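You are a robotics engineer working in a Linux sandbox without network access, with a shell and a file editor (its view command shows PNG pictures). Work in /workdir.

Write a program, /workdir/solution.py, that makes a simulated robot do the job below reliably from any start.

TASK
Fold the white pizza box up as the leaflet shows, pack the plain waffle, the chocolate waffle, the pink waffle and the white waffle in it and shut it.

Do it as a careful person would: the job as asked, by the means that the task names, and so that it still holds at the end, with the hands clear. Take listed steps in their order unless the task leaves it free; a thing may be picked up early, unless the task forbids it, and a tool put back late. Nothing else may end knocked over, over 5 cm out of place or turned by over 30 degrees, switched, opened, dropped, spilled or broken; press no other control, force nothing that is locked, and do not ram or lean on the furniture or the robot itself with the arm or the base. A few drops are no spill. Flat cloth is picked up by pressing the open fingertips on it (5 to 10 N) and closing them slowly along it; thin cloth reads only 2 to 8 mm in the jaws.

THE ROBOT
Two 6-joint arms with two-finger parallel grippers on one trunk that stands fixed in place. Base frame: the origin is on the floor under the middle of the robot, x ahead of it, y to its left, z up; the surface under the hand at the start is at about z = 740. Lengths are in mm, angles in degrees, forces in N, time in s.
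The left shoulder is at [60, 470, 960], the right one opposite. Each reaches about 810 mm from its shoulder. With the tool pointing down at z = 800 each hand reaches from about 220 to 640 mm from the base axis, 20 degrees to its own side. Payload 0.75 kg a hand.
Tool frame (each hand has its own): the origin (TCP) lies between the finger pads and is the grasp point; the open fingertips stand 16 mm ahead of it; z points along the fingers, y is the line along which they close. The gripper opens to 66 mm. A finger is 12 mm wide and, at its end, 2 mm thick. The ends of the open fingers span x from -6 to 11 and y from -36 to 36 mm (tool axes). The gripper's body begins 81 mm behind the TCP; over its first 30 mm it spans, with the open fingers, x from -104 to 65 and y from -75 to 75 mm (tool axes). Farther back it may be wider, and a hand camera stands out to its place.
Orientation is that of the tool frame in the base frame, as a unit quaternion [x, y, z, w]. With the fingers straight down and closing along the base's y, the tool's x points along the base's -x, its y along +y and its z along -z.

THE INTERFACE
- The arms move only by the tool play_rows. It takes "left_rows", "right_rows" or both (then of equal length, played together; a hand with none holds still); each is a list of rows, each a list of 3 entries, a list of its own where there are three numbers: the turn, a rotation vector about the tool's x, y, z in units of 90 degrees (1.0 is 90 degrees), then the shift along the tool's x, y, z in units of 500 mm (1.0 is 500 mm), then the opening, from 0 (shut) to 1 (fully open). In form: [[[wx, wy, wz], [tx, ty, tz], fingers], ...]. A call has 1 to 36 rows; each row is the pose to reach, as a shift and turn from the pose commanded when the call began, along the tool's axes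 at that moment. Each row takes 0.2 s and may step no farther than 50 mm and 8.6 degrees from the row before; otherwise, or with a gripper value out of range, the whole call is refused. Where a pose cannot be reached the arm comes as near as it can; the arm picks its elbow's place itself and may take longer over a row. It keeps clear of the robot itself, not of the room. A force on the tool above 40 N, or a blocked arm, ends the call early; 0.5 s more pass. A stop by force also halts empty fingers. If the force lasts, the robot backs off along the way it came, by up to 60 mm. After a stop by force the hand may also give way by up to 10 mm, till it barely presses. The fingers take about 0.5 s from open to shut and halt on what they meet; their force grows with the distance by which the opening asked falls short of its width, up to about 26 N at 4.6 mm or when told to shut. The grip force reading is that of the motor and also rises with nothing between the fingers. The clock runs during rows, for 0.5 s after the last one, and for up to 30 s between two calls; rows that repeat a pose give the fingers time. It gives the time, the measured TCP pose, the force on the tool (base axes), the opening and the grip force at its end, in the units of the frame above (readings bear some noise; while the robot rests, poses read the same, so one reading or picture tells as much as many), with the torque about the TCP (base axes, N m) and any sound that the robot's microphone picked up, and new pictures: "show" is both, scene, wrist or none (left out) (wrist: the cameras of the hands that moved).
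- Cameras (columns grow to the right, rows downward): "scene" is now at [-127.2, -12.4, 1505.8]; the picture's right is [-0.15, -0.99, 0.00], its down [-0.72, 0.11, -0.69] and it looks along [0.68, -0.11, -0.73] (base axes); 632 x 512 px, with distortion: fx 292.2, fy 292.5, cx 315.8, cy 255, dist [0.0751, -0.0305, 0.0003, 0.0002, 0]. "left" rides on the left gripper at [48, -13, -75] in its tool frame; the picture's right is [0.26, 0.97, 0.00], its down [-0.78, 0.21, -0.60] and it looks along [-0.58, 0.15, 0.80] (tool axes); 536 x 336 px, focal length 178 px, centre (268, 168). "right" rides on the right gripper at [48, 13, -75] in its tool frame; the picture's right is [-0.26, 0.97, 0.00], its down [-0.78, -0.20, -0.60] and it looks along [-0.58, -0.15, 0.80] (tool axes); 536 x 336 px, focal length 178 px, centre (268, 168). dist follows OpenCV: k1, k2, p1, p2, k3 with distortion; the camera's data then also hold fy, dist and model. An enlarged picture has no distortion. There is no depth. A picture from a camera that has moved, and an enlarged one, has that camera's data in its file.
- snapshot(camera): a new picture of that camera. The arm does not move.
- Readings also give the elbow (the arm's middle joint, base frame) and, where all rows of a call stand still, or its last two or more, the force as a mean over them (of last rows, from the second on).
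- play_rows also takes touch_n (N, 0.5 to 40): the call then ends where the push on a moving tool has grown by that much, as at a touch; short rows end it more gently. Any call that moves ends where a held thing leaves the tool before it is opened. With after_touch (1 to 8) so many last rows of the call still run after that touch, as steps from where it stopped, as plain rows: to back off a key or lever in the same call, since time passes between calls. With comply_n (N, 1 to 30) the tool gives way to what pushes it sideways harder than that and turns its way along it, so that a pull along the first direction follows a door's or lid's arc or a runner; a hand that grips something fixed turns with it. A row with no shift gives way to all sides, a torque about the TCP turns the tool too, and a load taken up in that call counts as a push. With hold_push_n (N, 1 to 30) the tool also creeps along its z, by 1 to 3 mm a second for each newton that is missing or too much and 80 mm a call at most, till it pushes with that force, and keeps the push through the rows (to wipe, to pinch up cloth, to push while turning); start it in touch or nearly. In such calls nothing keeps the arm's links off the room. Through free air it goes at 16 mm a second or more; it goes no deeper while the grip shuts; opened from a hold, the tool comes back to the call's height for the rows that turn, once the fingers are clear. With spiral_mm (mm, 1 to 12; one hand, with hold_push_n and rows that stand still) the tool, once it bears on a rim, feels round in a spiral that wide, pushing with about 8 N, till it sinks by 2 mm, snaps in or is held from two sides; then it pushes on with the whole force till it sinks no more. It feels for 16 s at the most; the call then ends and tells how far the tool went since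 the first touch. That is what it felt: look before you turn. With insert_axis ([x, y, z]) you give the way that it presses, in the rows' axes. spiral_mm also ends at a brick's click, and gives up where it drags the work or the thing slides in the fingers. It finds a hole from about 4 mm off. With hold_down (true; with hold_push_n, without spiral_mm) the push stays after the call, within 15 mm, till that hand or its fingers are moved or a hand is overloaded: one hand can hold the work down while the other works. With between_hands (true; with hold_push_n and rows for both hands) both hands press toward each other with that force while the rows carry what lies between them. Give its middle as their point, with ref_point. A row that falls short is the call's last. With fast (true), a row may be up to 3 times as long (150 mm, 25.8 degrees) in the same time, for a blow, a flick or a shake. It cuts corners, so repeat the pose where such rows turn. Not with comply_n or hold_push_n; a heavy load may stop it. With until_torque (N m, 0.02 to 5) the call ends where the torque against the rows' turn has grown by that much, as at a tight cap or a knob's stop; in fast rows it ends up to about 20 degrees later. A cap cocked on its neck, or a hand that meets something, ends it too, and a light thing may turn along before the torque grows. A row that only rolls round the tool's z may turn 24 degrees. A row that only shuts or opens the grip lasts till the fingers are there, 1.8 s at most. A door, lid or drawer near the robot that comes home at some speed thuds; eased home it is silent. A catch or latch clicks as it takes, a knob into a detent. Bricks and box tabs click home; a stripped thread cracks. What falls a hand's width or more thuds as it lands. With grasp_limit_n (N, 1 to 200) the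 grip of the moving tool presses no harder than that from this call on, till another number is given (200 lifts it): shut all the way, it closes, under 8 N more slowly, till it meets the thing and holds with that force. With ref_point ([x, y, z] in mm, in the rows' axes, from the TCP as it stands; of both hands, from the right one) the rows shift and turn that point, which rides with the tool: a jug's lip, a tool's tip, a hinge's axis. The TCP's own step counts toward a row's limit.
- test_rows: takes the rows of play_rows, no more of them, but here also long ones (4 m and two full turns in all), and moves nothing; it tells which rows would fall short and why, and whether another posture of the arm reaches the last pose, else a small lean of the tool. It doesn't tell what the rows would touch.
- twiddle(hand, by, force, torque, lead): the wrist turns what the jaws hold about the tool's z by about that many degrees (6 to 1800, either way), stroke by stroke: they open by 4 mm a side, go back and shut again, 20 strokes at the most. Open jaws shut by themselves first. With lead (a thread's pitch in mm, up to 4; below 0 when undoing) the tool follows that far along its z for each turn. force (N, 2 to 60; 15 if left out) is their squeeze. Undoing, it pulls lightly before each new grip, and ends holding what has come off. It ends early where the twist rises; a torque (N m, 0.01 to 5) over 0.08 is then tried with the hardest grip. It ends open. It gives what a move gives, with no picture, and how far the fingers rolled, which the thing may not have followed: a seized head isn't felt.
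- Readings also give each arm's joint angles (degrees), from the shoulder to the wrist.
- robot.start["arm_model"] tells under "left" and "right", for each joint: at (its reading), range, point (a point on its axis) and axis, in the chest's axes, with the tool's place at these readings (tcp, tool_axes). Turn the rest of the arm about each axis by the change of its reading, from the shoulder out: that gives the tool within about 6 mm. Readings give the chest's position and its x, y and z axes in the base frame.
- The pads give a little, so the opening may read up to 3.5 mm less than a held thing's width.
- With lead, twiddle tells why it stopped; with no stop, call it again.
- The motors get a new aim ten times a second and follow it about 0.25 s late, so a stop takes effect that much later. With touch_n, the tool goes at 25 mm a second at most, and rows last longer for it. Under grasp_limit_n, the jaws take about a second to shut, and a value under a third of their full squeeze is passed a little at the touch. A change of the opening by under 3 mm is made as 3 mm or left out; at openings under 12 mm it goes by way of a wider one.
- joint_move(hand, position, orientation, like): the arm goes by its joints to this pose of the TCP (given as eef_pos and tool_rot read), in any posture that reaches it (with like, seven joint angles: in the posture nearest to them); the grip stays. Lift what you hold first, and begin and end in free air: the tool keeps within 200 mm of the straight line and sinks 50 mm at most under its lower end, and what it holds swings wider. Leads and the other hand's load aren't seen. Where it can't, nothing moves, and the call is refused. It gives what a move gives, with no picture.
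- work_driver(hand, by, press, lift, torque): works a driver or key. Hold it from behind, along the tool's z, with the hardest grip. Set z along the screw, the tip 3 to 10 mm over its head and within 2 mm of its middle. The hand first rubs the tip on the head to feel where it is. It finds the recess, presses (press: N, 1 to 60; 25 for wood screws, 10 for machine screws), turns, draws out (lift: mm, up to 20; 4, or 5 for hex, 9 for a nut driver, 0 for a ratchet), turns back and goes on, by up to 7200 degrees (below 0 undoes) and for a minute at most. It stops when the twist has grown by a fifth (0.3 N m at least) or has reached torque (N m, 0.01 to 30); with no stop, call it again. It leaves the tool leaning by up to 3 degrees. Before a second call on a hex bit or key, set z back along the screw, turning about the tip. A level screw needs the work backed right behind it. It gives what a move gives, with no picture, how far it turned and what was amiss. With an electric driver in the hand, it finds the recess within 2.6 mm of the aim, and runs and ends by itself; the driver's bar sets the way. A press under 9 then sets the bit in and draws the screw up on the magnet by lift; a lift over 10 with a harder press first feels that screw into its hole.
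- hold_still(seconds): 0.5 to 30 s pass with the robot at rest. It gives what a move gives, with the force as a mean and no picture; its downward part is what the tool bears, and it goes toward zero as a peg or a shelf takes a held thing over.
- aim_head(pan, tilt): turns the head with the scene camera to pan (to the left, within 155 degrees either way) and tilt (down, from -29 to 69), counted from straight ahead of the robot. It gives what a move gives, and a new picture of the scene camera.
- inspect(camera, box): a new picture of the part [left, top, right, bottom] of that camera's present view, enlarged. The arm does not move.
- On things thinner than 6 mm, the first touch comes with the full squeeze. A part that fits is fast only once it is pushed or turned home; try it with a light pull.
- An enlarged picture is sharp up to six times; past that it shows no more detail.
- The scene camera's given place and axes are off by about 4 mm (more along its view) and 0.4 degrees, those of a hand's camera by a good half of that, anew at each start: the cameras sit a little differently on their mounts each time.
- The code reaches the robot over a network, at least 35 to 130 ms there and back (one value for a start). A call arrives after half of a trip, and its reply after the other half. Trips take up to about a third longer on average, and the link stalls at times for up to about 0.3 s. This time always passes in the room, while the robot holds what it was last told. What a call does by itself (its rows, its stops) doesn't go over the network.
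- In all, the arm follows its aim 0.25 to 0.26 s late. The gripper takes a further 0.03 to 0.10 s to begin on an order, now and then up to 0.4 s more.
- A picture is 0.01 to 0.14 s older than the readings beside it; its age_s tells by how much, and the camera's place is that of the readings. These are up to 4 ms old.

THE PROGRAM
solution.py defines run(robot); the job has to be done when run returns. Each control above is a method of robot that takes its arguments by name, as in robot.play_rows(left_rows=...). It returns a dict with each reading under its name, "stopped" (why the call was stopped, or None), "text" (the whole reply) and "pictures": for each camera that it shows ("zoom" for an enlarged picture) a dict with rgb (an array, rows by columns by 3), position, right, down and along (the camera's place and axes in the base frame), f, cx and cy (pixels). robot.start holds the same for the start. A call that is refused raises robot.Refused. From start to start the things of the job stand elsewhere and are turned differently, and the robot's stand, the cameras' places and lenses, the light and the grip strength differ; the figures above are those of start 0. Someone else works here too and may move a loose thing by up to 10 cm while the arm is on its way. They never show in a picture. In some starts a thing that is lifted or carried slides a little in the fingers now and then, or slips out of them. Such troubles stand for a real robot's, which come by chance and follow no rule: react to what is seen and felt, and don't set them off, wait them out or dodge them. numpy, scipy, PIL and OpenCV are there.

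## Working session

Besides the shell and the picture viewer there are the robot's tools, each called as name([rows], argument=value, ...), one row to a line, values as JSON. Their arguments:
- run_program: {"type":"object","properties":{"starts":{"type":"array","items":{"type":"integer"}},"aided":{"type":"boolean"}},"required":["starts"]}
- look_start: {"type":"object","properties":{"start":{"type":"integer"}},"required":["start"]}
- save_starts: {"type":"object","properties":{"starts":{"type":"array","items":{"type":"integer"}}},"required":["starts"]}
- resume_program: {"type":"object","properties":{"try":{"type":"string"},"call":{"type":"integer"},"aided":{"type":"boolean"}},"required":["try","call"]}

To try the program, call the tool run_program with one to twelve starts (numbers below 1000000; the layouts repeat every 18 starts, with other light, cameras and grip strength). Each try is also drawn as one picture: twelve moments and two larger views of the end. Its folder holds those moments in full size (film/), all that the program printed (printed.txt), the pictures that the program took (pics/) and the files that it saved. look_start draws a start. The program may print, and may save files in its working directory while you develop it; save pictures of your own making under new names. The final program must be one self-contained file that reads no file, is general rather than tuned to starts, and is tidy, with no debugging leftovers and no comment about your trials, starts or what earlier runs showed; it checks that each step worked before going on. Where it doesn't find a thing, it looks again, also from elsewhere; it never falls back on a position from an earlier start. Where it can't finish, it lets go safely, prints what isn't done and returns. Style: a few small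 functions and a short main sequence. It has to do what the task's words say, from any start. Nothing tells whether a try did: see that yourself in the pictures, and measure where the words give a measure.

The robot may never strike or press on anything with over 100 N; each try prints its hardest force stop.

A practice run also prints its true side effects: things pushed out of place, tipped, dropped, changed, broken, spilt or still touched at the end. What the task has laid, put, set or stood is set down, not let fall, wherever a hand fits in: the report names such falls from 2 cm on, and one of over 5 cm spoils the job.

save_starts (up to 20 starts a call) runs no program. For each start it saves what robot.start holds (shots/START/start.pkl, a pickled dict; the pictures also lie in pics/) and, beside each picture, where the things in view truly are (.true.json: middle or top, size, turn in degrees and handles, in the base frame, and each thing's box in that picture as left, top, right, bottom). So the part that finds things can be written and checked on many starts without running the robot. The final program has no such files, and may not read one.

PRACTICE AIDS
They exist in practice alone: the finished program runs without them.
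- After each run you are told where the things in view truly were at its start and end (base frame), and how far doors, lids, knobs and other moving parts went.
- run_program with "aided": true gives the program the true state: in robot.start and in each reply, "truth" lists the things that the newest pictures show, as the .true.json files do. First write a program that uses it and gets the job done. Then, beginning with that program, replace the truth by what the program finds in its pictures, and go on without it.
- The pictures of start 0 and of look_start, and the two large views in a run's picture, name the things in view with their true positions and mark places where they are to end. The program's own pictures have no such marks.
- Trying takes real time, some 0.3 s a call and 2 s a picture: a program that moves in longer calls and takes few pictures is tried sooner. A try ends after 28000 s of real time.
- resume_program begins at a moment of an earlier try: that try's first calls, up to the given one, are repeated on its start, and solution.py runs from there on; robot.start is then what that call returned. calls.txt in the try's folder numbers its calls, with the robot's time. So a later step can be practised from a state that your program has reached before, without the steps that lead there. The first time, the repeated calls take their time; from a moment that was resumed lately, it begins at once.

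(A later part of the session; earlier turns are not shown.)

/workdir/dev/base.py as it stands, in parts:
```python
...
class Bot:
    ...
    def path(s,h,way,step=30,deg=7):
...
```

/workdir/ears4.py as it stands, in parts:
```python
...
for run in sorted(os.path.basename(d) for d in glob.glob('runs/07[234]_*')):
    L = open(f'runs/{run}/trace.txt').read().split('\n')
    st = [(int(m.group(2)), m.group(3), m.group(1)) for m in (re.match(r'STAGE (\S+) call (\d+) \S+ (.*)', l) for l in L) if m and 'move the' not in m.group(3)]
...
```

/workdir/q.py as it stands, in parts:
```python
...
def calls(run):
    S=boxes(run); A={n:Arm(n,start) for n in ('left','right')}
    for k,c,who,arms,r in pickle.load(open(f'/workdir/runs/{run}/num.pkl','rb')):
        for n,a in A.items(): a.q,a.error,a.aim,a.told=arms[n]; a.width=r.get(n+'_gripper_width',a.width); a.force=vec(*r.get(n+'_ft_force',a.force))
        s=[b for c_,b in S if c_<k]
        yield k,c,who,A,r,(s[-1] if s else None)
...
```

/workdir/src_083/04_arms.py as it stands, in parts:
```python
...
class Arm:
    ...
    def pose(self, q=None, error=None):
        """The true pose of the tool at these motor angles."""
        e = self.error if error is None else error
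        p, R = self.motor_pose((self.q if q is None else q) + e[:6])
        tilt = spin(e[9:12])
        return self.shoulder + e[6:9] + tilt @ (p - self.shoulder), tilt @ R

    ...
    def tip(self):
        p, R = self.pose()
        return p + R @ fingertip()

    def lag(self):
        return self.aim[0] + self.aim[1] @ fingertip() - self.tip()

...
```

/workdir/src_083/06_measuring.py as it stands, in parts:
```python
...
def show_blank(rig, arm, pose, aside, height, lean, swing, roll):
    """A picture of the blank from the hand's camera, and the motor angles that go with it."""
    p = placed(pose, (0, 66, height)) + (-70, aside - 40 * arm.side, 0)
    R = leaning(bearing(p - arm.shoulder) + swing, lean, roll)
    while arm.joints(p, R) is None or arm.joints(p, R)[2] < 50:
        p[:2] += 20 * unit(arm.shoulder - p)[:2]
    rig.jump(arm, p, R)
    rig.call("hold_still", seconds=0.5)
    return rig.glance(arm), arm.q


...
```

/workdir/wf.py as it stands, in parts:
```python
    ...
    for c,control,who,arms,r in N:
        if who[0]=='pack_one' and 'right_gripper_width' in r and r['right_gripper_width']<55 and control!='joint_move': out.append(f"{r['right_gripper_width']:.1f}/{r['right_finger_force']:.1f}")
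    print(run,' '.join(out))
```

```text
truly, at the start (base frame, mm): white pizza box middle [429.0, 167.0, 741.0], turned -177.0 degrees; plain waffle middle [272.0, -261.0, 760.0], turned -90.0 degrees; white pizza box inside top [429.0, 165.0, 743.0], turned -177.0 degrees; chocolate waffle middle [356.0, -265.0, 760.0], turned -97.0 degrees; pink waffle middle [440.0, -269.0, 760.0], turned -91.0 degrees; white waffle middle [524.0, -273.0, 760.0], turned -95.0 degrees; white pizza box right back ear middle [303.0, 56.0, 741.0], turned to 0.0 degrees (shut 90.0, open 0.0); power valve middle [350.0, -403.0, 792.0], turned -90.0 degrees; power valve middle [415.0, -403.0, 792.0], turned -90.0 degrees; white pizza box back wall middle [435.0, 63.0, 741.0], turned to -0.0 degrees (shut 90.0, open 0.0); white pizza box right lid wing middle [319.0, -46.0, 741.0], turned to 0.0 degrees (shut 90.0, open 0.0); white pizza box right side middle [298.0, 160.0, 741.0], turned to 0.0 degrees (shut 90.0, open 0.0); power valve middle [480.0, -403.0, 792.0], turned -90.0 degrees; white pizza box lid middle [439.0, -36.0, 741.0], turned to 0.0 degrees (shut 90.0, open 0.0); waffle board middle [398.0, -267.0, 745.0], turned -93.0 degrees; small valve middle [260.0, -395.0, 778.0], turned -90.0 degrees
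truly, at the end (base frame, mm): white pizza box middle [381.0, -78.0, 741.0], turned 0.0 degrees; plain waffle middle [428.0, -39.0, 753.0], turned 1.0 degrees; white pizza box inside top [381.0, -76.0, 743.0], turned 0.0 degrees; chocolate waffle middle [340.0, -40.0, 753.0], turned -179.0 degrees; pink waffle middle [427.0, -105.0, 753.0], turned -179.0 degrees; white waffle middle [338.0, -106.0, 753.0], turned 180.0 degrees; power valve middle [350.0, -403.0, 792.0], turned -90.0 degrees; small valve middle [260.0, -395.0, 778.0], turned -90.0 degrees; small valve middle [260.0, -445.0, 778.0], turned -90.0 degrees; small valve middle [350.0, -468.0, 778.0], turned -90.0 degrees; power valve middle [415.0, -403.0, 792.0], turned -90.0 degrees; small valve middle [260.0, -495.0, 778.0], turned -90.0 degrees; rectifier valve middle [415.0, -468.0, 792.0], turned -90.0 degrees; ball castor middle [282.0, 418.0, 753.0], turned -90.0 degrees; wheel unit middle [282.0, 486.0, 769.0], turned -90.0 degrees; small valve block middle [260.0, -445.0, 748.0], turned -90.0 degrees
truly, parts that move: white pizza box right back ear turns from 90 (shut) to 0 (open) degrees: 0 at the start, -42.8 to 158.2 on the way, 89.4 at the end; white pizza box back wall turns from 90 (shut) to 0 (open) degrees: -0 at the start, -0.4 to 90.5 on the way, 87.5 at the end; white pizza box right lid wing turns from 90 (shut) to 0 (open) degrees: 0 at the start, 0 to 172 on the way, 98.9 at the end; white pizza box right side turns from 90 (shut) to 0 (open) degrees: 0 at the start, 0 to 150.2 on the way, 90 at the end; white pizza box lid turns from 90 (shut) to 0 (open) degrees: 0 at the start, -1.1 to 92.2 on the way, 92.2 at the end; white pizza box right front ear turns from 90 (shut) to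 0 (open) degrees: -0 at the start, -42.8 to 158.4 on the way, 89.6 at the end; white pizza box inner wall turns from 90 (shut) to 0 (open) degrees: -0 at the start, -0.2 to 109.4 on the way, 96.3 at the end; white pizza box lid flap turns from 90 (shut) to 0 (open) degrees: 0 at the start, 0 to 122 on the way, 87.4 at the end
END t=1431 calls=721 retries=['get right side off x2', 'get left side off x2', 'get right wing off x2', 'get left wing off x2', 'get flap off table x2', 'pack all waffles x4']

start 128: the program ran to its end; ended at 1385 s after 702 calls; force stops 0; side effects: none; picture: runs/083_start128/film.png
truly, at the start (base frame, mm): white pizza box middle [434.0, 112.0, 741.0], turned 168.0 degrees; plain waffle middle [590.0, -260.0, 760.0], turned 96.0 degrees; white pizza box inside top [433.0, 110.0, 743.0], turned 168.0 degrees; chocolate waffle middle [506.0, -265.0, 760.0], turned 89.0 degrees; pink waffle middle [423.0, -270.0, 760.0], turned 95.0 degrees; white waffle middle [339.0, -275.0, 760.0], turned 91.0 degrees; white pizza box right back ear middle [283.0, 38.0, 741.0], turned to 0.0 degrees (shut 90.0, open 0.0); white pizza box back wall middle [412.0, 10.0, 741.0], turned to -0.0 degrees (shut 90.0, open 0.0); white pizza box right side middle [305.0, 139.0, 741.0], turned to 0.0 degrees (shut 90.0, open 0.0); white pizza box lid flap middle [372.0, -179.0, 741.0], turned to 0.0 degrees (shut 90.0, open 0.0); white pizza box right lid wing middle [272.0, -65.0, 741.0], turned to 0.0 degrees (shut 90.0, open 0.0); white pizza box lid middle [391.0, -87.0, 741.0], turned to 0.0 degrees (shut 90.0, open 0.0); power valve middle [400.0, -403.0, 792.0], turned -90.0 degrees; waffle board middle [464.0, -267.0,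 745.0], turned 93.0 degrees; small valve middle [310.0, -395.0, 778.0], turned -90.0 degrees; power valve middle [465.0, -403.0, 792.0], turned -90.0 degrees
truly, at the end (base frame, mm): white pizza box middle [375.0, -64.0, 741.0], turned -1.0 degrees; plain waffle middle [418.0, -26.0, 753.0], turned -2.0 degrees; white pizza box inside top [375.0, -62.0, 743.0], turned -1.0 degrees; chocolate waffle middle [331.0, -23.0, 753.0], turned 0.0 degrees; pink waffle middle [417.0, -88.0, 753.0], turned -2.0 degrees; white waffle middle [329.0, -87.0, 753.0], turned -2.0 degrees; small valve middle [310.0, -395.0, 778.0], turned -90.0 degrees; small valve middle [310.0, -445.0, 778.0], turned -90.0 degrees; power valve middle [400.0, -403.0, 792.0], turned -90.0 degrees; small valve middle [310.0, -495.0, 778.0], turned -90.0 degrees; small valve block middle [310.0, -445.0, 748.0], turned -90.0 degrees; small valve middle [400.0, -468.0, 778.0], turned -90.0 degrees; ball castor middle [332.0, 418.0, 753.0], turned -90.0 degrees; wheel unit middle [332.0, 486.0, 769.0], turned -90.0 degrees; power valve middle [465.0, -403.0, 792.0], turned -90.0 degrees; rectifier valve middle [465.0, -468.0, 792.0], turned -90.0 degrees
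truly, parts that move: white pizza box right back ear turns from 90 (shut) to 0 (open) degrees: 0 at the start, -47.6 to 154.9 on the way, 89.4 at the end; white pizza box back wall turns from 90 (shut) to 0 (open) degrees: -0 at the start, -0.5 to 90.5 on the way, 87.6 at the end; white pizza box right side turns from 90 (shut) to 0 (open) degrees: 0 at the start, 0 to 151.5 on the way, 89.7 at the end; white pizza box lid flap turns from 90 (shut) to 0 (open) degrees: 0 at the start, 0 to 127 on the way, 86.2 at the end; white pizza box right lid wing turns from 90 (shut) to 0 (open) degrees: 0 at the start, 0 to 172 on the way, 99.5 at the end; white pizza box lid turns from 90 (shut) to 0 (open) degrees: 0 at the start, -0.9 to 93.5 on the way, 93.5 at the end; white pizza box left lid wing turns from 90 (shut) to 0 (open) degrees: 0 at the start, 0 to 172 on the way, 99.3 at the end; white pizza box left back ear turns from 90 (shut) to 0 (open) degrees: 0 at the start, -27.9 to 154.8 on the way, 89.5 at the end
END t=1382 calls=702 retries=['get right side off x2', 'get left side off x2', 'get right wing off x2', 'get left wing off x2', 'get flap off table x2', 'pack all waffles x4']

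start 129: the program ran to its end; ended at 1568 s after 778 calls; force stops 2, the hardest at 40 N; side effects: none; picture: runs/083_start129/film.png
truly, at the start (base frame, mm): white pizza box middle [423.0, 181.0, 741.0], turned 170.0 degrees; plain waffle middle [600.0, -275.0, 760.0], turned 89.0 degrees; white pizza box inside top [423.0, 179.0, 743.0], turned 170.0 degrees; chocolate waffle middle [516.0, -270.0, 760.0], turned 82.0 degrees; pink waffle middle [432.0, -264.0, 760.0], turned 88.0 degrees; white waffle middle [348.0, -259.0, 760.0], turned 84.0 degrees; white pizza box back wall middle [405.0, 78.0, 741.0], turned to -0.0 degrees (shut 90.0, open 0.0); white pizza box right back ear middle [275.0, 102.0, 741.0], turned to 0.0 degrees (shut 90.0, open 0.0); white pizza box lid middle [387.0, -19.0, 741.0], turned to 0.0 degrees (shut 90.0, open 0.0); white pizza box right lid wing middle [267.0, -1.0, 741.0], turned to 0.0 degrees (shut 90.0, open 0.0); white pizza box right side middle [293.0, 204.0, 741.0], turned to 0.0 degrees (shut 90.0, open 0.0); white pizza box lid flap middle [370.0, -112.0, 741.0], turned to 0.0 degrees (shut 90.0, open 0.0); white pizza box left back ear middle [534.0, 56.0, 741.0], turned to 0.0 degrees (shut 90.0, open 0.0); white pizza box left lid wing middle [506.0, -44.0, 741.0], turned to 0.0 degrees (shut 90.0, open 0.0); power valve middle [400.0, -403.0, 792.0], turned -90.0 degrees; waffle board middle [474.0, -267.0, 745.0], turned 86.0 degrees
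truly, at the end (base frame, mm): white pizza box middle [372.0, -65.0, 741.0], turned -1.0 degrees; plain waffle middle [418.0, -27.0, 753.0], turned -1.0 degrees; white pizza box inside top [372.0, -63.0, 743.0], turned -1.0 degrees; chocolate waffle middle [330.0, -28.0, 753.0], turned -1.0 degrees; pink waffle middle [417.0, -92.0, 753.0], turned -1.0 degrees; white waffle middle [329.0, -90.0, 753.0], turned -1.0 degrees; small valve middle [310.0, -395.0, 778.0], turned -90.0 degrees; small valve middle [310.0, -445.0, 778.0], turned -90.0 degrees; power valve middle [400.0, -403.0, 792.0], turned -90.0 degrees; small valve middle [310.0, -495.0, 778.0], turned -90.0 degrees; ball castor middle [332.0, 418.0, 753.0], turned -90.0 degrees; wheel unit middle [332.0, 486.0, 769.0], turned -90.0 degrees; small valve block middle [310.0, -445.0, 748.0], turned -90.0 degrees; small valve middle [400.0, -468.0, 778.0], turned -90.0 degrees; power valve middle [465.0, -403.0, 792.0], turned -90.0 degrees; rectifier valve middle [465.0, -468.0, 792.0], turned -90.0 degrees
truly, parts that move: white pizza box back wall turns from 90 (shut) to 0 (open) degrees: -0 at the start, -0.9 to 90.6 on the way, 87.6 at the end; white pizza box right back ear turns from 90 (shut) to 0 (open) degrees: 0 at the start, -34 to 160.8 on the way, 89.4 at the end; white pizza box lid turns from 90 (shut) to 0 (open) degrees: 0 at the start, -1 to 93.4 on the way, 93.4 at the end; white pizza box right lid wing turns from 90 (shut) to 0 (open) degrees: 0 at the start, 0 to 172 on the way, 99.6 at the end; white pizza box right side turns from 90 (shut) to 0 (open) degrees: 0 at the start, 0 to 148.1 on the way, 89.6 at the end; white pizza box lid flap turns from 90 (shut) to 0 (open) degrees: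 0 at the start, 0 to 130 on the way, 86.4 at the end; white pizza box left back ear turns from 90 (shut) to 0 (open) degrees: 0 at the start, -39.9 to 157.4 on the way, 89.4 at the end; white pizza box left lid wing turns from 90 (shut) to 0 (open) degrees: 0 at the start, 0 to 172 on the way, 99.6 at the end
END t=1564 calls=778 retries=['get right side off x3', 'get left side off x2', 'fold right front ear x2', 'lock front wall x2', 'get left wing off x2', 'get flap off table x2', 'pack all waffles x4']

start 130: the program ran to its end; ended at 1463 s after 736 calls; force stops 1, the hardest at 40 N; side effects: none; picture: runs/083_start130/film.png
truly, at the start (base frame, mm): white pizza box middle [395.0, 137.0, 741.0], turned 174.0 degrees; plain waffle middle [327.0, -293.0, 760.0], turned -86.0 degrees; white pizza box inside top [394.0, 135.0, 743.0], turned 174.0 degrees; chocolate waffle middle [411.0, -292.0, 760.0], turned -93.0 degrees; pink waffle middle [495.0, -290.0, 760.0], turned -87.0 degrees; white waffle middle [579.0, -289.0, 760.0], turned -91.0 degrees; white pizza box back wall middle [384.0, 33.0, 741.0], turned to -0.0 degrees (shut 90.0, open 0.0); power valve middle [400.0, -403.0, 792.0], turned -90.0 degrees; small valve middle [310.0, -395.0, 778.0], turned -90.0 degrees; white pizza box right back ear middle [254.0, 46.0, 741.0], turned to 0.0 degrees (shut 90.0, open 0.0); white pizza box right side middle [264.0, 150.0, 741.0], turned to 0.0 degrees (shut 90.0, open 0.0); power valve middle [465.0, -403.0, 792.0], turned -90.0 degrees; white pizza box lid middle [375.0, -65.0, 741.0], turned to 0.0 degrees (shut 90.0, open 0.0); small valve middle [310.0, -445.0, 778.0], turned -90.0 degrees; white pizza box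 right lid wing middle [254.0, -57.0, 741.0], turned to 0.0 degrees (shut 90.0, open 0.0); waffle board middle [453.0, -291.0, 745.0], turned -89.0 degrees
truly, at the end (base frame, mm): white pizza box middle [378.0, -75.0, 741.0], turned -1.0 degrees; plain waffle middle [423.0, -35.0, 753.0], turned -1.0 degrees; white pizza box inside top [378.0, -73.0, 743.0], turned -1.0 degrees; chocolate waffle middle [334.0, -35.0, 753.0], turned 179.0 degrees; pink waffle middle [421.0, -102.0, 753.0], turned 179.0 degrees; white waffle middle [331.0, -101.0, 753.0], turned 179.0 degrees; small valve middle [310.0, -395.0, 778.0], turned -90.0 degrees; small valve middle [310.0, -445.0, 778.0], turned -90.0 degrees; power valve middle [400.0, -403.0, 792.0], turned -90.0 degrees; small valve middle [310.0, -495.0, 778.0], turned -90.0 degrees; ball castor middle [332.0, 418.0, 753.0], turned -90.0 degrees; small valve block middle [310.0, -445.0, 748.0], turned -90.0 degrees; small valve middle [400.0, -468.0, 778.0], turned -90.0 degrees; wheel unit middle [332.0, 486.0, 769.0], turned -90.0 degrees; power valve middle [465.0, -403.0, 792.0], turned -90.0 degrees; rectifier valve middle [465.0, -468.0, 792.0], turned -90.0 degrees
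truly, parts that move: white pizza box back wall turns from 90 (shut) to 0 (open) degrees: -0 at the start, -0.5 to 90.5 on the way, 87.5 at the end; white pizza box right back ear turns from 90 (shut) to 0 (open) degrees: 0 at the start, -50.1 to 158.5 on the way, 89.4 at the end; white pizza box right side turns from 90 (shut) to 0 (open) degrees: 0 at the start, 0 to 152.2 on the way, 89.9 at the end; white pizza box lid turns from 90 (shut) to 0 (open) degrees: 0 at the start, -1.4 to 92.3 on the way, 92.3 at the end; white pizza box right lid wing turns from 90 (shut) to 0 (open) degrees: 0 at the start, 0 to 172 on the way, 99.3 at the end; white pizza box lid flap turns from 90 (shut) to 0 (open) degrees: 0 at the start, 0 to 123.8 on the way, 87.4 at the end; white pizza box left lid wing turns from 90 (shut) to 0 (open) degrees: 0 at the start, 0 to 169.7 on the way, 96.9 at the end; white pizza box left back ear turns from 90 (shut) to 0 (open) degrees: 0 at the start, -31.6 to 154.5 on the way, 89.4 at the end
END t=1459 calls=736 retries=['get left side off x2', 'get right side off x3', 'get liner off table x2', 'get right wing off x2', 'get left wing off x2', 'get flap off table x2', 'pack all waffles x4']

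start 131: the program ran to its end; ended at 1377 s after 689 calls; force stops 0; side effects: none; picture: runs/083_start131/film.png
truly, at the start (base frame, mm): white pizza box middle [429.0, 78.0, 741.0], turned 167.0 degrees; plain waffle middle [567.0, -317.0, 760.0], turned 101.0 degrees; white pizza box inside top [429.0, 76.0, 743.0], turned 167.0 degrees; chocolate waffle middle [484.0, -329.0, 760.0], turned 94.0 degrees; pink waffle middle [401.0, -340.0, 760.0], turned 100.0 degrees; white waffle middle [318.0, -352.0, 760.0], turned 96.0 degrees; power valve middle [400.0, -453.0, 792.0], turned -90.0 degrees; power valve middle [465.0, -453.0, 792.0], turned -90.0 degrees; small valve middle [310.0, -445.0, 778.0], turned -90.0 degrees; rectifier valve middle [465.0, -518.0, 792.0], turned -90.0 degrees; small valve middle [400.0, -518.0, 778.0], turned -90.0 degrees; power valve middle [530.0, -453.0, 792.0], turned -90.0 degrees; small valve middle [310.0, -495.0, 778.0], turned -90.0 degrees; waffle board middle [442.0, -335.0, 745.0], turned 98.0 degrees; valve block middle [465.0, -485.0, 748.0], turned -90.0 degrees; power valve middle [530.0, -518.0, 792.0], turned -90.0 degrees
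truly, at the end (base frame, mm): white pizza box middle [380.0, -71.0, 741.0], turned 0.0 degrees; plain waffle middle [426.0, -33.0, 753.0], turned -180.0 degrees; white pizza box inside top [380.0, -69.0, 743.0], turned 0.0 degrees; chocolate waffle middle [335.0, -32.0, 753.0], turned 0.0 degrees; pink waffle middle [424.0, -94.0, 753.0], turned 0.0 degrees; white waffle middle [335.0, -95.0, 753.0], turned 0.0 degrees; small valve middle [310.0, -445.0, 778.0], turned -90.0 degrees; power valve middle [400.0, -453.0, 792.0], turned -90.0 degrees; small valve middle [310.0, -495.0, 778.0], turned -90.0 degrees; wheel unit middle [332.0, 436.0, 769.0], turned -90.0 degrees; ball castor middle [332.0, 368.0, 753.0], turned -90.0 degrees; wheel unit middle [332.0, 506.0, 769.0], turned -90.0 degrees; small valve middle [310.0, -545.0, 778.0], turned -90.0 degrees; small valve block middle [310.0, -495.0, 748.0], turned -90.0 degrees; small valve middle [400.0, -518.0, 778.0], turned -90.0 degrees; power valve middle [465.0, -453.0, 792.0], turned -90.0 degrees
truly, parts that move: white pizza box back wall turns from 90 (shut) to 0 (open) degrees: -0 at the start, -0.3 to 90.5 on the way, 87.5 at the end; white pizza box right back ear turns from 90 (shut) to 0 (open) degrees: 0 at the start, -51.2 to 160.8 on the way, 89.5 at the end; white pizza box lid turns from 90 (shut) to 0 (open) degrees: 0 at the start, -0.8 to 92.8 on the way, 92.7 at the end; white pizza box right lid wing turns from 90 (shut) to 0 (open) degrees: 0 at the start, 0 to 172 on the way, 99.8 at the end; white pizza box right side turns from 90 (shut) to 0 (open) degrees: 0 at the start, 0 to 152.5 on the way, 89.9 at the end; white pizza box lid flap turns from 90 (shut) to 0 (open) degrees: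 0 at the start, 0 to 125.9 on the way, 87 at the end; white pizza box left back ear turns from 90 (shut) to 0 (open) degrees: 0 at the start, -29.3 to 153.3 on the way, 89.4 at the end; white pizza box left lid wing turns from 90 (shut) to 0 (open) degrees: 0 at the start, 0 to 172 on the way, 99.8 at the end
END t=1374 calls=689 retries=['get right side off x2', 'get left side off x2', 'get left wing off x2', 'pack all waffles x4']

start 132: the program ran to its end; ended at 1348 s after 664 calls; force stops 0; side effects: none; picture: runs/083_start132/film.png
truly, at the start (base frame, mm): white pizza box middle [438.0, 133.0, 741.0], turned 164.0 degrees; plain waffle middle [657.0, -323.0, 760.0], turned 82.0 degrees; white pizza box inside top [438.0, 131.0, 743.0], turned 164.0 degrees; chocolate waffle middle [574.0, -307.0, 760.0], turned 75.0 degrees; pink waffle middle [492.0, -290.0, 760.0], turned 81.0 degrees; white waffle middle [410.0, -274.0, 760.0], turned 77.0 degrees; white pizza box right back ear middle [283.0, 69.0, 741.0], turned to 0.0 degrees (shut 90.0, open 0.0); white pizza box back wall middle [409.0, 32.0, 741.0], turned to -0.0 degrees (shut 90.0, open 0.0); white pizza box right side middle [312.0, 169.0, 741.0], turned to -0.0 degrees (shut 90.0, open 0.0); white pizza box right lid wing middle [265.0, -32.0, 741.0], turned to 0.0 degrees (shut 90.0, open 0.0); white pizza box lid middle [382.0, -63.0, 741.0], turned to -0.0 degrees (shut 90.0, open 0.0); white pizza box left back ear middle [536.0, -3.0, 741.0], turned to 0.0 degrees (shut 90.0, open 0.0); white pizza box front wall middle [467.0, 233.0, 741.0], turned to -0.0 degrees (shut 90.0, open 0.0); white pizza box right front ear middle [341.0, 270.0, 741.0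], turned to -0.0 degrees (shut 90.0, open 0.0); white pizza box lid flap middle [356.0, -154.0, 741.0], turned to 0.0 degrees (shut 90.0, open 0.0); white pizza box left lid wing middle [498.0, -99.0, 741.0], turned to 0.0 degrees (shut 90.0, open 0.0)
truly, at the end (base frame, mm): white pizza box middle [372.0, -70.0, 741.0], turned -2.0 degrees; plain waffle middle [421.0, -35.0, 753.0], turned -2.0 degrees; white pizza box inside top [372.0, -69.0, 743.0], turned -2.0 degrees; chocolate waffle middle [331.0, -32.0, 753.0], turned -2.0 degrees; pink waffle middle [418.0, -98.0, 753.0], turned -2.0 degrees; white waffle middle [327.0, -96.0, 753.0], turned -2.0 degrees; small valve middle [360.0, -445.0, 778.0], turned -90.0 degrees; small valve middle [360.0, -495.0, 778.0], turned -90.0 degrees; wheel unit middle [382.0, 436.0, 769.0], turned -90.0 degrees; power valve middle [450.0, -453.0, 792.0], turned -90.0 degrees; ball castor middle [382.0, 368.0, 753.0], turned -90.0 degrees; small valve middle [360.0, -545.0, 778.0], turned -90.0 degrees; wheel unit middle [382.0, 506.0, 769.0], turned -90.0 degrees; small valve block middle [360.0, -495.0, 748.0], turned -90.0 degrees; small valve middle [450.0, -518.0, 778.0], turned -90.0 degrees; power valve middle [515.0, -453.0, 792.0], turned -90.0 degrees
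truly, parts that move: white pizza box right back ear turns from 90 (shut) to 0 (open) degrees: 0 at the start, -33 to 153.6 on the way, 89.4 at the end; white pizza box back wall turns from 90 (shut) to 0 (open) degrees: -0 at the start, -0.3 to 90.5 on the way, 87.5 at the end; white pizza box right side turns from 90 (shut) to 0 (open) degrees: -0 at the start, -0 to 147.9 on the way, 89.9 at the end; white pizza box right lid wing turns from 90 (shut) to 0 (open) degrees: 0 at the start, 0 to 172 on the way, 99.7 at the end; white pizza box lid turns from 90 (shut) to 0 (open) degrees: -0 at the start, -1.3 to 92.9 on the way, 92.9 at the end; white pizza box left back ear turns from 90 (shut) to 0 (open) degrees: 0 at the start, -31.5 to 154.7 on the way, 89.4 at the end; white pizza box front wall turns from 90 (shut) to 0 (open) degrees: -0 at the start, -0.1 to 90.9 on the way, 89.5 at the end; white pizza box right front ear turns from 90 (shut) to 0 (open) degrees: -0 at the start, -33 to 157.2 on the way, 89.6 at the end
END t=1344 calls=664 retries=['get right side off x2', 'get left side off x2', 'pack all waffles x4']
```

```bash
cd /workdir; cat ends.py; python3 ends.py 083; grep -E "TROUBLE|STOP|heard: [^c]" runs/083_*/trace.txt | sed 's#runs/083_start##; s#/trace.txt##' | cut -c1-170; for d in runs/083_*; do echo -n "$(grep -c 'work_loose<' $d/trace.txt) "; done
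```

```text
import sys, glob
from PIL import Image, ImageDraw
runs=sorted(glob.glob(f'runs/{sys.argv[1]}_start*'), key=lambda r:int(r.split('start')[1])); W,H=420,380
sheet=Image.new('RGB',(4*W,((len(runs)+3)//4)*H))
for k,r in enumerate(runs):
    f=sorted(glob.glob(r+'/pics/*_zoom.png'), key=lambda f:int(f.split('/')[-1].split('_')[0]))[-1]
    im=Image.open(f).convert('RGB'); im.thumbnail((W,H)); ImageDraw.Draw(im).text((4,4),r[5:],fill=(255,255,0)); sheet.paste(im,(k%4*W,k//4*H))
sheet.save('pics/ends.png')
123:   STOP #324 ['carry', 'roll_over'] stopped in row 3 (right hand): the held thing left the tool; the commanded pose is now the measured one
123:  TROUBLE Trouble the waffle is not where it was seen @ next_one>pack_one>take_waffle
124:   STOP #322 ['carry', 'roll_over'] stopped in row 3 (left hand): the held thing left the tool; the commanded pose is now the measured one
124:   STOP #342 ['rise', 'click_tabs'] stopped in row 10 (right hand): the force on the tool passed its limit at 40 N (the readings are from after th
124:  TROUBLE Trouble stopped in row 10 (right hand): the force on the tool passed its limit at 40 N (the readings are from after the stop); t @ act>click_tabs>rise>move>
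125:   STOP #347 ['carry', 'roll_over'] stopped in row 3 (left hand): the held thing left the tool; the commanded pose is now the measured one
125:   STOP #349 ['carry', 'roll_over'] stopped in row 3 (left hand): the held thing left the tool; the commanded pose is now the measured one
125:   STOP #713 ['carry', 'tuck_lid'] stopped in row 3 (right hand): the held thing left the tool; the commanded pose is now the measured one
125:   STOP #714 ['regain', 'carry'] stopped in row 1 (right hand): the held thing left the tool; the commanded pose is now the measured one
126:   STOP #335 ['carry', 'roll_over'] stopped in row 3 (left hand): the held thing left the tool; the commanded pose is now the measured one
127:   STOP #305 ['pinch_up', 'act'] stopped in row 11 (right hand): the force on the tool passed its limit at 40 N (the readings are from after th
127:  TROUBLE Trouble stopped in row 11 (right hand): the force on the tool passed its limit at 40 N (the readings are from after the stop); t @ act>pinch_up>move>play>ch
127:   STOP #620 ['pack_one', 'next_one'] stopped in row 6 (right hand): the held thing left the tool; the commanded pose is now the measured one
127:  TROUBLE Slip stopped in row 6 (right hand): the held thing left the tool; the commanded pose is now the measured one @ next_one>pack_one>move>play>check
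129:   STOP #68 ['pinch_up', 'act'] stopped in row 9 (left hand): the force on the tool passed its limit at 40 N (the readings are from after the 
129:  TROUBLE Trouble stopped in row 9 (left hand): the force on the tool passed its limit at 40 N (the readings are from after the stop); the @ act>pinch_up>move>play>ch
129:  TROUBLE Trouble the card has jammed @ act>sweep>carry
129:   STOP #377 ['carry', 'roll_over'] stopped in row 3 (left hand): the held thing left the tool; the commanded pose is now the measured one
129:   STOP #385 ['regain', 'roll_over'] stopped in row 2 (right hand): the force on the tool passed its limit at 40 N (the readings are from after the
129:  TROUBLE Trouble stopped in row 2 (right hand): the force on the tool passed its limit at 40 N (the readings are from after the stop); th @ act>roll_over>regain>play
130:   STOP #129 ['pinch_up', 'act'] stopped in row 11 (left hand): the force on the tool passed its limit at 40 N (the readings are from after the
130:  TROUBLE Trouble stopped in row 11 (left hand): the force on the tool passed its limit at 40 N (the readings are from after the stop); th @ act>pinch_up>move>play>ch
130:   STOP #351 ['carry', 'roll_over'] stopped in row 3 (left hand): the held thing left the tool; the commanded pose is now the measured one
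131:   STOP #335 ['carry', 'roll_over'] stopped in row 3 (left hand): the held thing left the tool; the commanded pose is now the measured one
131:   STOP #675 ['carry', 'tuck_lid'] stopped in row 3 (right hand): the held thing left the tool; the commanded pose is now the measured one
133:   STOP #324 ['carry', 'roll_over'] stopped in row 3 (right hand): the held thing left the tool; the commanded pose is now the measured one
176:   STOP #332 ['carry', 'roll_over'] stopped in row 3 (left hand): the held thing left the tool; the commanded pose is now the measured one
176:   STOP #741 ['carry', 'tuck_lid'] stopped in row 3 (right hand): the held thing left the tool; the commanded pose is now the measured one
1 2 1 1 2 1 4 2 1 1 1 1 
```

View /workdir/pics/ends.png

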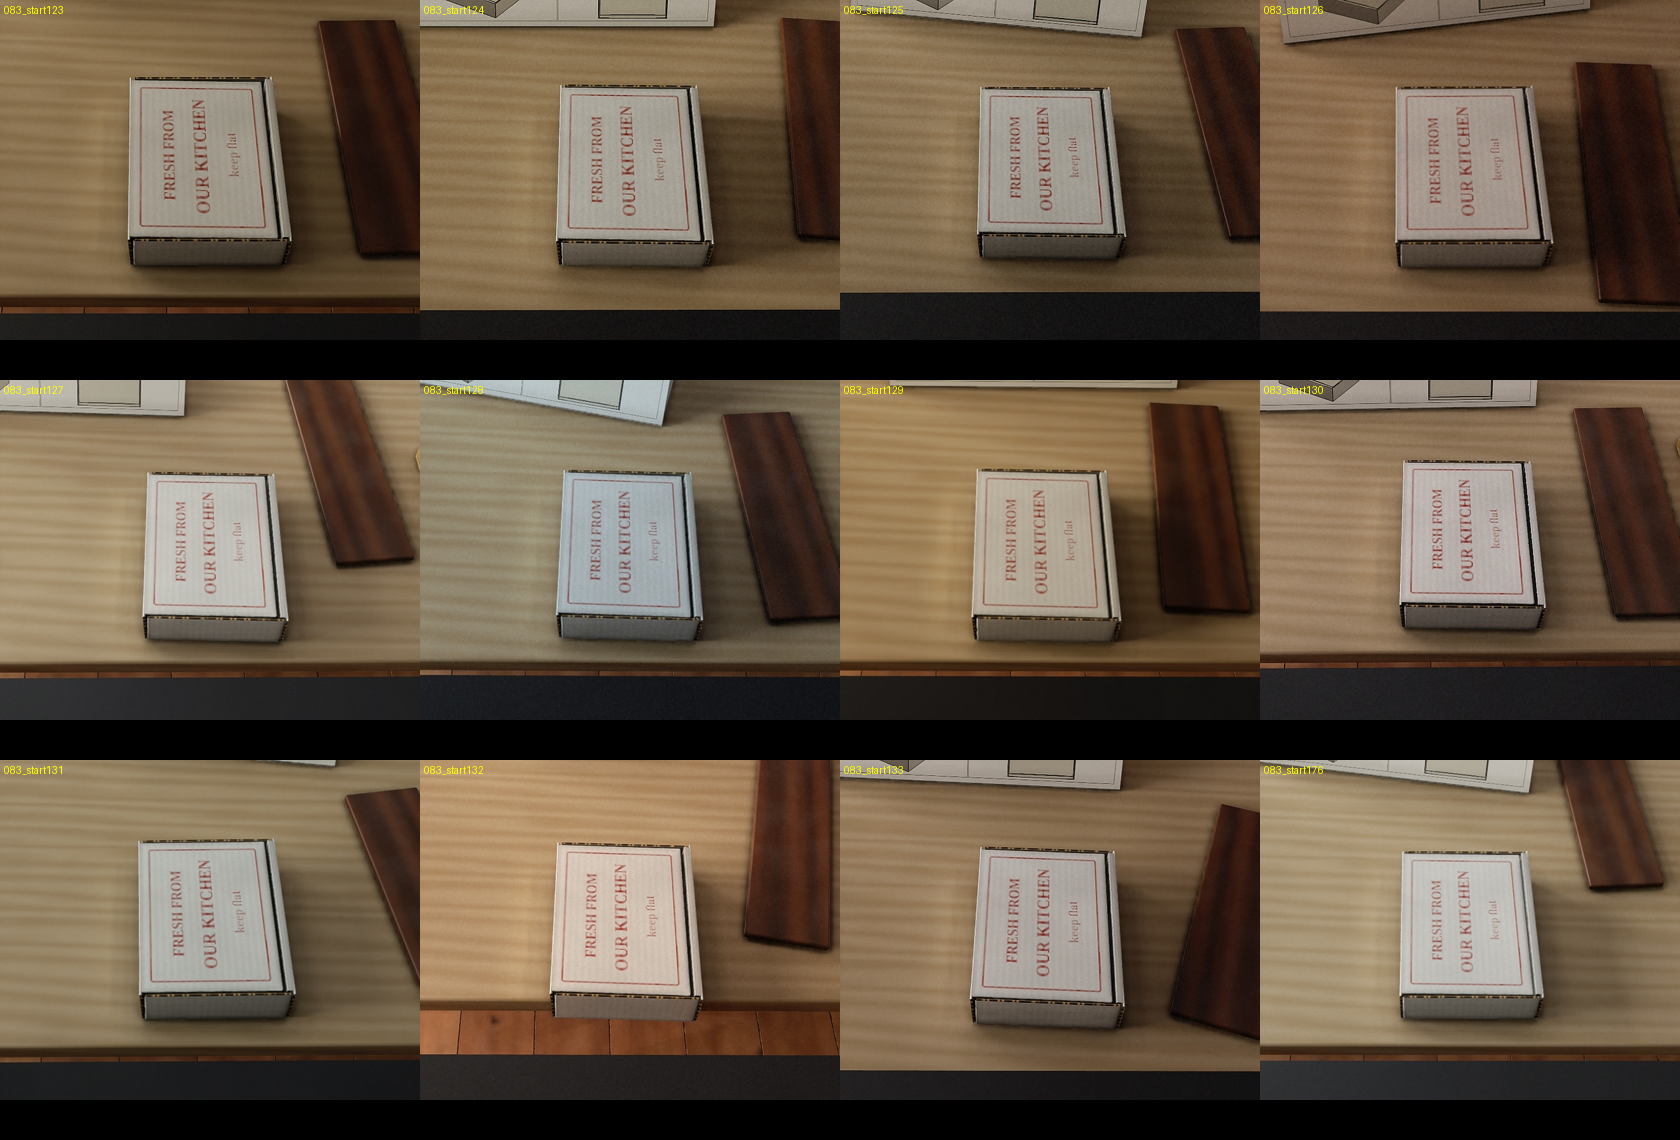

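```bash
cd /workdir; grep -E "#(33[5-9]|34[0-9]|35[0-4]) " runs/083_start124/trace.txt | cut -c1-150; echo; grep -A9 -B7 "STOP #620" runs/083_start127/trace.txt | cut -c1-170; grep WAFFLES runs/083_start127/trace.txt | sed 's/array//g' | cut -c1-150; echo; grep -h "work_loose<" runs/083_*/trace.txt | cut -c7-110 | head -20
```

```text
      #335 623s play_ click_tabs<act R tip[330.8 195.8 801.3] F[-2. -3.  3.] w0.0 
      #336 624s play_ click_tabs<act R tip[331.  197.4 800.3] F[-4. -8.  3.] w0.0 
      #337 625s play_ click_tabs<act R tip[330.6 196.6 795.7] F[ 2.  4. 12.] w0.0 
      #338 627s play_ click_tabs<act R tip[330.6 196.1 795.6] F[ 2.  4. 15.] w0.0 
      #339 628s play_ click_tabs<act L tip[436.1 201.8 758. ] F[ 1. -1. -1.] w11.2 
   TEXT #339 ['click_tabs', 'act'] heard: click, click
      #340 629s play_ click_tabs<act R tip[333.8 195.7 797.7] F[ 1.  2. -3.] w0.0 
      #341 630s play_ work_loose<click_tabs R tip[330.6 192.1 812.7] F[ 3. 12. -4.] w0.0 
      #342 633s play_ rise<click_tabs R tip[320.3 148.8 799.8] F[-1. -4.  0.] w0.0 
   STOP #342 ['rise', 'click_tabs'] stopped in row 10 (right hand): the force on the tool passed its limit at 40 N (the readings are from after th
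      #343 634s play_ let_go<let_go L tip[435.3 199.9 759.9] F[-2.  1.  0.] w11.4 
      #344 635s play_ let_go<let_go L tip[435.5 199.2 759.6] F[ 1. -1.  0.] w25.5 
      #345 636s play_ let_go<let_go L tip[435.7 199.3 759.6] F[-2.  2. -0.] w65.5 
      #346 637s play_ let_go<let_go L tip[434.5 200.1 787.6] F[ 0. -1. -4.] w65.5 
      #347 640s play_ rise<let_go L tip[399.6 240.1 898.4] F[ 7. -5. -2.] w65.5 
      #348 641s play_ let_go<let_go R tip[320.7 150.1 801.7] F[-1. -3.  0.] w0.0 
      #349 643s play_ work_loose<let_go R tip[316.1 146.8 814.9] F[ 4. 10. -4.] w0.0 
      #350 644s play_ let_go<let_go R tip[308.7 135.9 823.6] F[ 4.  9. -3.] w0.0 
      #351 647s play_ rise<let_go R tip[295.6  83.8 933.1] F[ 3.  8. -0.] w0.0 
      #352 649s joint park<let_go L tip[293.1 398.7 996.3] F[ 5. -1.  1.] w65.5 
      #353 651s joint park<let_go R tip[ 293.5 -399.   996.1] F[4. 2. 1.] w0.0 
      #354 651s inspe sighting<sighting 
  LOOK #354 0.81 [417.4 121.8 189.4] front=90 ledge=80 liner=100 rs=89 rfe=88 rbe=89 ls=89 lfe=88 lbe=87 | off 

      #615 1215s snaps sight_waffle<sight_waffle 
    sight (array([-5., -2.,  1.]), np.float64(767.0))
      #616 1218s play_ take_waffle<pack_one R tip[ 670.6 -255.4  759.4] F[ 1. -0.  2.] w66.0 
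      #617 1219s play_ take_waffle<pack_one R tip[ 670.8 -255.6  756.5] F[-8. -1.  3.] w66.0 
      #618 1221s play_ take_waffle<pack_one R tip[ 671.6 -255.4  756.6] F[-3. -1.  3.] w50.2 
      #619 1222s hold_ take_waffle<pack_one 
      #620 1224s play_ pack_one<next_one R tip[ 671.4 -253.8  818.2] F[-10.  -3.   1.] w37.0 
   STOP #620 ['pack_one', 'next_one'] stopped in row 6 (right hand): the held thing left the tool; the commanded pose is now the measured one
  TROUBLE Slip stopped in row 6 (right hand): the held thing left the tool; the commanded pose is now the measured one @ next_one>pack_one>move>play>check
      #621 1225s play_ let_go<let_go R tip[ 672.4 -256.3  818.9] F[-12.  -3.   1.] w25.1 
      #622 1227s play_ let_go<let_go R tip[ 672.4 -256.2  818.8] F[-0. -1. -1.] w38.9 
      #623 1228s play_ let_go<let_go R tip[ 672.4 -256.2  818.9] F[-2. -0. -0.] w66.0 
      #624 1229s play_ let_go<let_go R tip[ 664.8 -267.3  836.6] F[14.  3. -2.] w66.0 
      #625 1232s play_ rise<let_go R tip[ 619.4 -293.8  947.7] F[11.  2.  0.] w66.0 
      #626 1235s joint park<let_go R tip[ 292.4 -399.8  995.4] F[4. 0. 2.] w66.0 
      #627 1235s inspe sighting<sighting 
  LOOK #627 0.78 [385.1 -65.   -0.4] front=90 ledge=80 liner=100 back=29 flap=71 rs=89 rfe=88 rbe=85 rw=104 ls=89 lfe=88 lbe=85 lw=97 | off 
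  WAFFLES [([ 424., -276.,   96.]), ([ 508., -268.,   92.]), ([ 592., -262.,   96.]), ([ 676., -254.,   92.])]
  WAFFLES [([ 424., -276.,   96.]), ([ 508., -268.,   92.]), ([ 592., -262.,   96.]), ([ 676., -254.,   92.])]
  WAFFLES [([426., -28.,   0.]), ([ 508., -268.,   92.]), ([ 592., -262.,   96.]), ([ 676., -254.,   92.])]
  WAFFLES [([426., -28.,   0.]), ([336., -28.,   0.]), ([ 592., -262.,   96.]), ([ 676., -254.,   92.])]
  WAFFLES [([426., -30.,   0.]), ([336., -28.,   0.]), ([424., -92.,   0.]), ([ 676., -254.,   92.])]
  WAFFLES [([426., -30.,   0.]), ([336., -28.,   0.]), ([424., -92.,   0.]), ([ 678., -256.,   76.])]
  WAFFLES [([426., -30.,   0.]), ([338., -24.,   0.]), ([424., -92.,   0.]), ([338., -92.,   0.])]

#341 653s play_ work_loose<click_tabs L tip[303.2 -53.  812.9] F[ 2. -5. -4.] w0.0 
#341 630s play_ work_loose<click_tabs R tip[330.6 192.1 812.7] F[ 3. 12. -4.] w0.0 
#349 643s play_ work_loose<let_go R tip[316.1 146.8 814.9] F[ 4. 10. -4.] w0.0 
#367 709s play_ work_loose<click_tabs R tip[330.2 193.4 810.2] F[ 5. 14. -4.] w0.0 
#353 660s play_ work_loose<click_tabs R tip[320.1 189.5 811.6] F[ 4. 11. -4.] w0.0 
#307 596s play_ work_loose<let_go R tip[ 387.4 -130.3  768.6] F[ 1.  1. -3.] w0.0 
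#366 700s play_ work_loose<click_tabs L tip[302.9 -48.5 812. ] F[ 2. -5. -4.] w0.0 
#352 660s play_ work_loose<click_tabs R tip[327.8 196.7 815. ] F[ 4. 13. -4.] w0.0 
#270 531s play_ work_loose<let_go L tip[286.1 242.5 766.5] F[-0. -1. -6.] w0.0 
#274 538s play_ work_loose<let_go R tip[434.2  67.5 760. ] F[ 7.  6. -6.] w0.0 
#392 750s play_ work_loose<let_go R tip[419.8  77.1 758. ] F[ 5.  8. -5.] w0.0 
#436 825s play_ work_loose<click_tabs R tip[322.8 189.7 812.2] F[ 3. 12. -4.] w0.0 
#131 254s play_ work_loose<let_go L tip[316.2 131.2 769.2] F[-1. -1. -4.] w0.0 
#372 706s play_ work_loose<click_tabs R tip[326.4 172.4 812.1] F[ 3. 10. -4.] w0.0 
#353 675s play_ work_loose<click_tabs R tip[330.4 196.2 816.8] F[ 3. 12. -4.] w0.0 
#352 681s play_ work_loose<click_tabs R tip[330.9 193.7 814.3] F[ 3. 14. -3.] w0.0 
#341 644s play_ work_loose<click_tabs L tip[303.6 -50.1 813.1] F[ 2. -6. -5.] w0.0 
#351 660s play_ work_loose<click_tabs R tip[330.  188.5 815.1] F[ 4. 12. -3.] w0.0 
```

```bash
cd /workdir; cat > picks.py <<'EOF'
from q import *
import os
rows = []
for run in sorted(os.path.basename(d) for d in glob.glob('runs/07[34]_*') + glob.glob('runs/083_*')):
    C = []
    for k, c, who, A, r, b in calls(run):
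        a = A['right']
        C.append((k, c, who[0], a.tip().copy(), a.pose()[1].copy(), a.width, r.get('stopped'), a.lag().copy(), r.get('right_finger_force')))
    for i, e in enumerate(C):
        if e[1] == 'hold_still' and e[2] in ('take_waffle', 'pack_one'):
            n = C[i + 1]; R = e[4]
            rows.append((round(np.degrees(np.arcsin(abs(R[2, 1])))), round(np.degrees(np.arcsin(abs(R[2, 0])))), run[1:].replace('_start', '_'), int(np.hypot(*(e[3][:2] - (60, -470)))), round(e[3][2]), round(e[7][2], 1), e[5], n[5], 'SLIP' if n[6] else ''))
import collections
for t, g in sorted(collections.Counter(4 * round(r[0] / 4) for r in rows).items()):
    G = [r for r in rows if 4 * round(r[0] / 4) == t]
    print('tilt', t, g, 'slips', sum(bool(r[-1]) for r in G), 'w0', np.percentile([r[6] for r in G], [0, 50, 100]), 'w1', np.percentile([r[7] for r in G], [0, 50, 100]))
for r in sorted(rows):
    if r[0] > 6 or r[-1]: print(*r)
EOF
python3 picks.py; grep -h -B1 "heard: click" runs/083_*/trace.txt runs/074_*/trace.txt | grep -v TEXT | grep -v '^--' | awk '{print $4, $NF}' | sed -E 's/w([0-9]+)\..*/w\1/' | sort | uniq -c
```

```text
tilt 0 124 slips 1 w0 [43.2 46.5 49.6] w1 [20.5 46.4 47.4]
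tilt 4 1 slips 0 w0 [45.6 45.6 45.6] w1 [45.6 45.6 45.6]
tilt 8 2 slips 0 w0 [44.6 46.4 48.2] w1 [44.2 46.2 48.2]
tilt 12 3 slips 2 w0 [48.  50.  50.2] w1 [21.1 37.  48.5]
tilt 16 9 slips 1 w0 [46.1 48.7 50.8] w1 [18.7 48.4 50.8]
0 0 74_105 549 755 0.8 49.6 20.5 SLIP
7 10 74_117 616 754 4.0 48.2 48.2 
8 20 83_127 651 757 -0.9 44.6 44.2 
12 0 74_122 634 758 2.0 48.0 21.1 SLIP
12 19 83_127 648 756 -0.5 50.2 37.0 SLIP
12 20 73_91 652 761 -1.1 50.0 48.5 
16 0 74_158 650 754 -0.0 49.8 49.8 
16 0 83_176 652 758 1.7 50.8 50.8 
16 9 74_158 656 758 -1.6 46.5 46.2 
16 10 74_109 643 760 -1.7 48.7 48.7 
17 1 74_122 656 759 -0.6 48.7 48.4 
17 10 73_104 655 754 -3.7 50.0 18.7 SLIP
17 10 74_140 658 757 -3.0 47.6 43.2 
17 19 73_104 662 754 -4.1 46.1 45.4 
17 19 74_118 660 759 -0.6 48.7 48.4 
     21 click_tabs<act w11
      2 click_tabs<act w8
```

```bash
cd /workdir; awk '/STAGE.*pack all/{f=1} /STAGE.*shut the/{f=0} f' runs/083_start176/trace.txt | grep -E "WAFFLES|TROUBLE|draw_nearer<|cost draw|come_down<draw" | sed -E 's/array//g; s/WAFFLES \[\(([^)]*)\).*/W \1/; s/^ +//' | cut -c1-110; grep -m1 WAFFLES runs/074_start118/trace.txt runs/074_start117/trace.txt runs/083_start132/trace.txt | sed 's/array//g'; cat pk.py
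```

```text
W [ 768., -264.,   96.]
W [ 768., -264.,   96.]
W [ 768., -264.,   96.]
#666 1345s joint come_down<draw_nearer R tip[ 698.1 -293.3  947.8] F[-8. -2. -0.] w58.1 
#667 1348s play_ come_down<draw_nearer R tip[ 755.9 -269.6  776.2] F[-12.  -4.   2.] w0.0 
#668 1350s play_ come_down<draw_nearer R tip[ 758.3 -267.8  774.3] F[-2. -0.  4.] w0.0 
#669 1351s play_ draw_nearer<next_one R tip[ 747.7 -269.8  775.5] F[14.  3. -3.] w0.0 
#670 1353s play_ draw_nearer<next_one R tip[ 706.7 -281.8  769. ] F[11.  2. -4.] w0.0 
W [ 740., -272.,   96.]
#676 1364s joint come_down<draw_nearer R tip[ 680.8 -297.9  947.1] F[-7. -2. -1.] w0.0 
#677 1368s play_ come_down<draw_nearer R tip[ 738.2 -272.2  774.8] F[-3. -1.  5.] w0.0 
#678 1369s play_ come_down<draw_nearer R tip[ 738.4 -271.8  771.9] F[-8. -3.  7.] w0.0 
#679 1371s play_ draw_nearer<next_one R tip[ 729.7 -274.8  774.1] F[13.  4. -1.] w0.0 
#680 1373s play_ draw_nearer<next_one R tip[ 680.2 -289.9  773.7] F[ 9.  3. -1.] w0.0 
W [ 696., -284.,  100.]
#687 1390s joint come_down<draw_nearer R tip[ 646.6 -307.3  945.4] F[-8. -2. -1.] w0.0 
#688 1394s play_ come_down<draw_nearer R tip[ 703.6 -282.4  774.4] F[-0.  0.  4.] w0.0 
#689 1395s play_ come_down<draw_nearer R tip[ 707.4 -281.2  771.5] F[-8. -4.  7.] w0.0 
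#690 1397s play_ draw_nearer<next_one R tip[ 698.5 -283.6  772.9] F[11.  3.  0.] w0.0 
#691 1399s play_ draw_nearer<next_one R tip[ 637.8 -301.   772.2] F[8. 2. 1.] w0.0 
W [ 638., -300.,  100.]
W [332., -88.,   0.]
runs/074_start118/trace.txt:  WAFFLES [([ 436., -282.,  100.]), ([ 522., -276.,   92.]), ([ 606., -268.,   96.]), ([ 690., -260.,   92.])]
runs/074_start117/trace.txt:  WAFFLES [([ 402., -300.,   96.]), ([ 486., -296.,   88.]), ([ 570., -290.,   96.]), ([ 656., -286.,   92.])]
runs/083_start132/trace.txt:  WAFFLES [([ 668., -326.,   80.]), ([ 584., -310.,   76.]), ([ 500., -292.,   80.]), ([ 418., -276.,   76.])]
import sys,time; R_=sys.argv[1:]; sys.argv=['x']; __name__='m'; exec(open('sg.py').read())
for run in R_:
    S=states(run); A=Arm('right',start); A.error=S[0]['arms'][1][0]
    t=open(f'runs/{run}/trace.txt').read(); c=int(re.search(r'call (\d+) t=\d+ pack all',t)[1]); s=[s for s in S if s['calls']==c][0]
    box=Box(s['pose'],**s['folds']); box.pose=vec(385,-62,0); free=list(BERTHS)
    for w in s['waffles']:
        t0=time.process_time(); cost,hand,goal,top=plan_packing(A,box,w,free); 
        b=min(free,key=lambda b:np.linalg.norm(box.point((*b,0))[:2]-goal[:2]))
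        p,R=over_waffle(goal,top,hand)
        print(run[4:],w,round(min(cost,999)),b,goal[2],(R[:,2]*100).round(),A.joints(p,R), A.joints(*over_waffle(w,771,hand)),round(time.process_time()-t0,1))
        if cost<200: free.remove(b)
```

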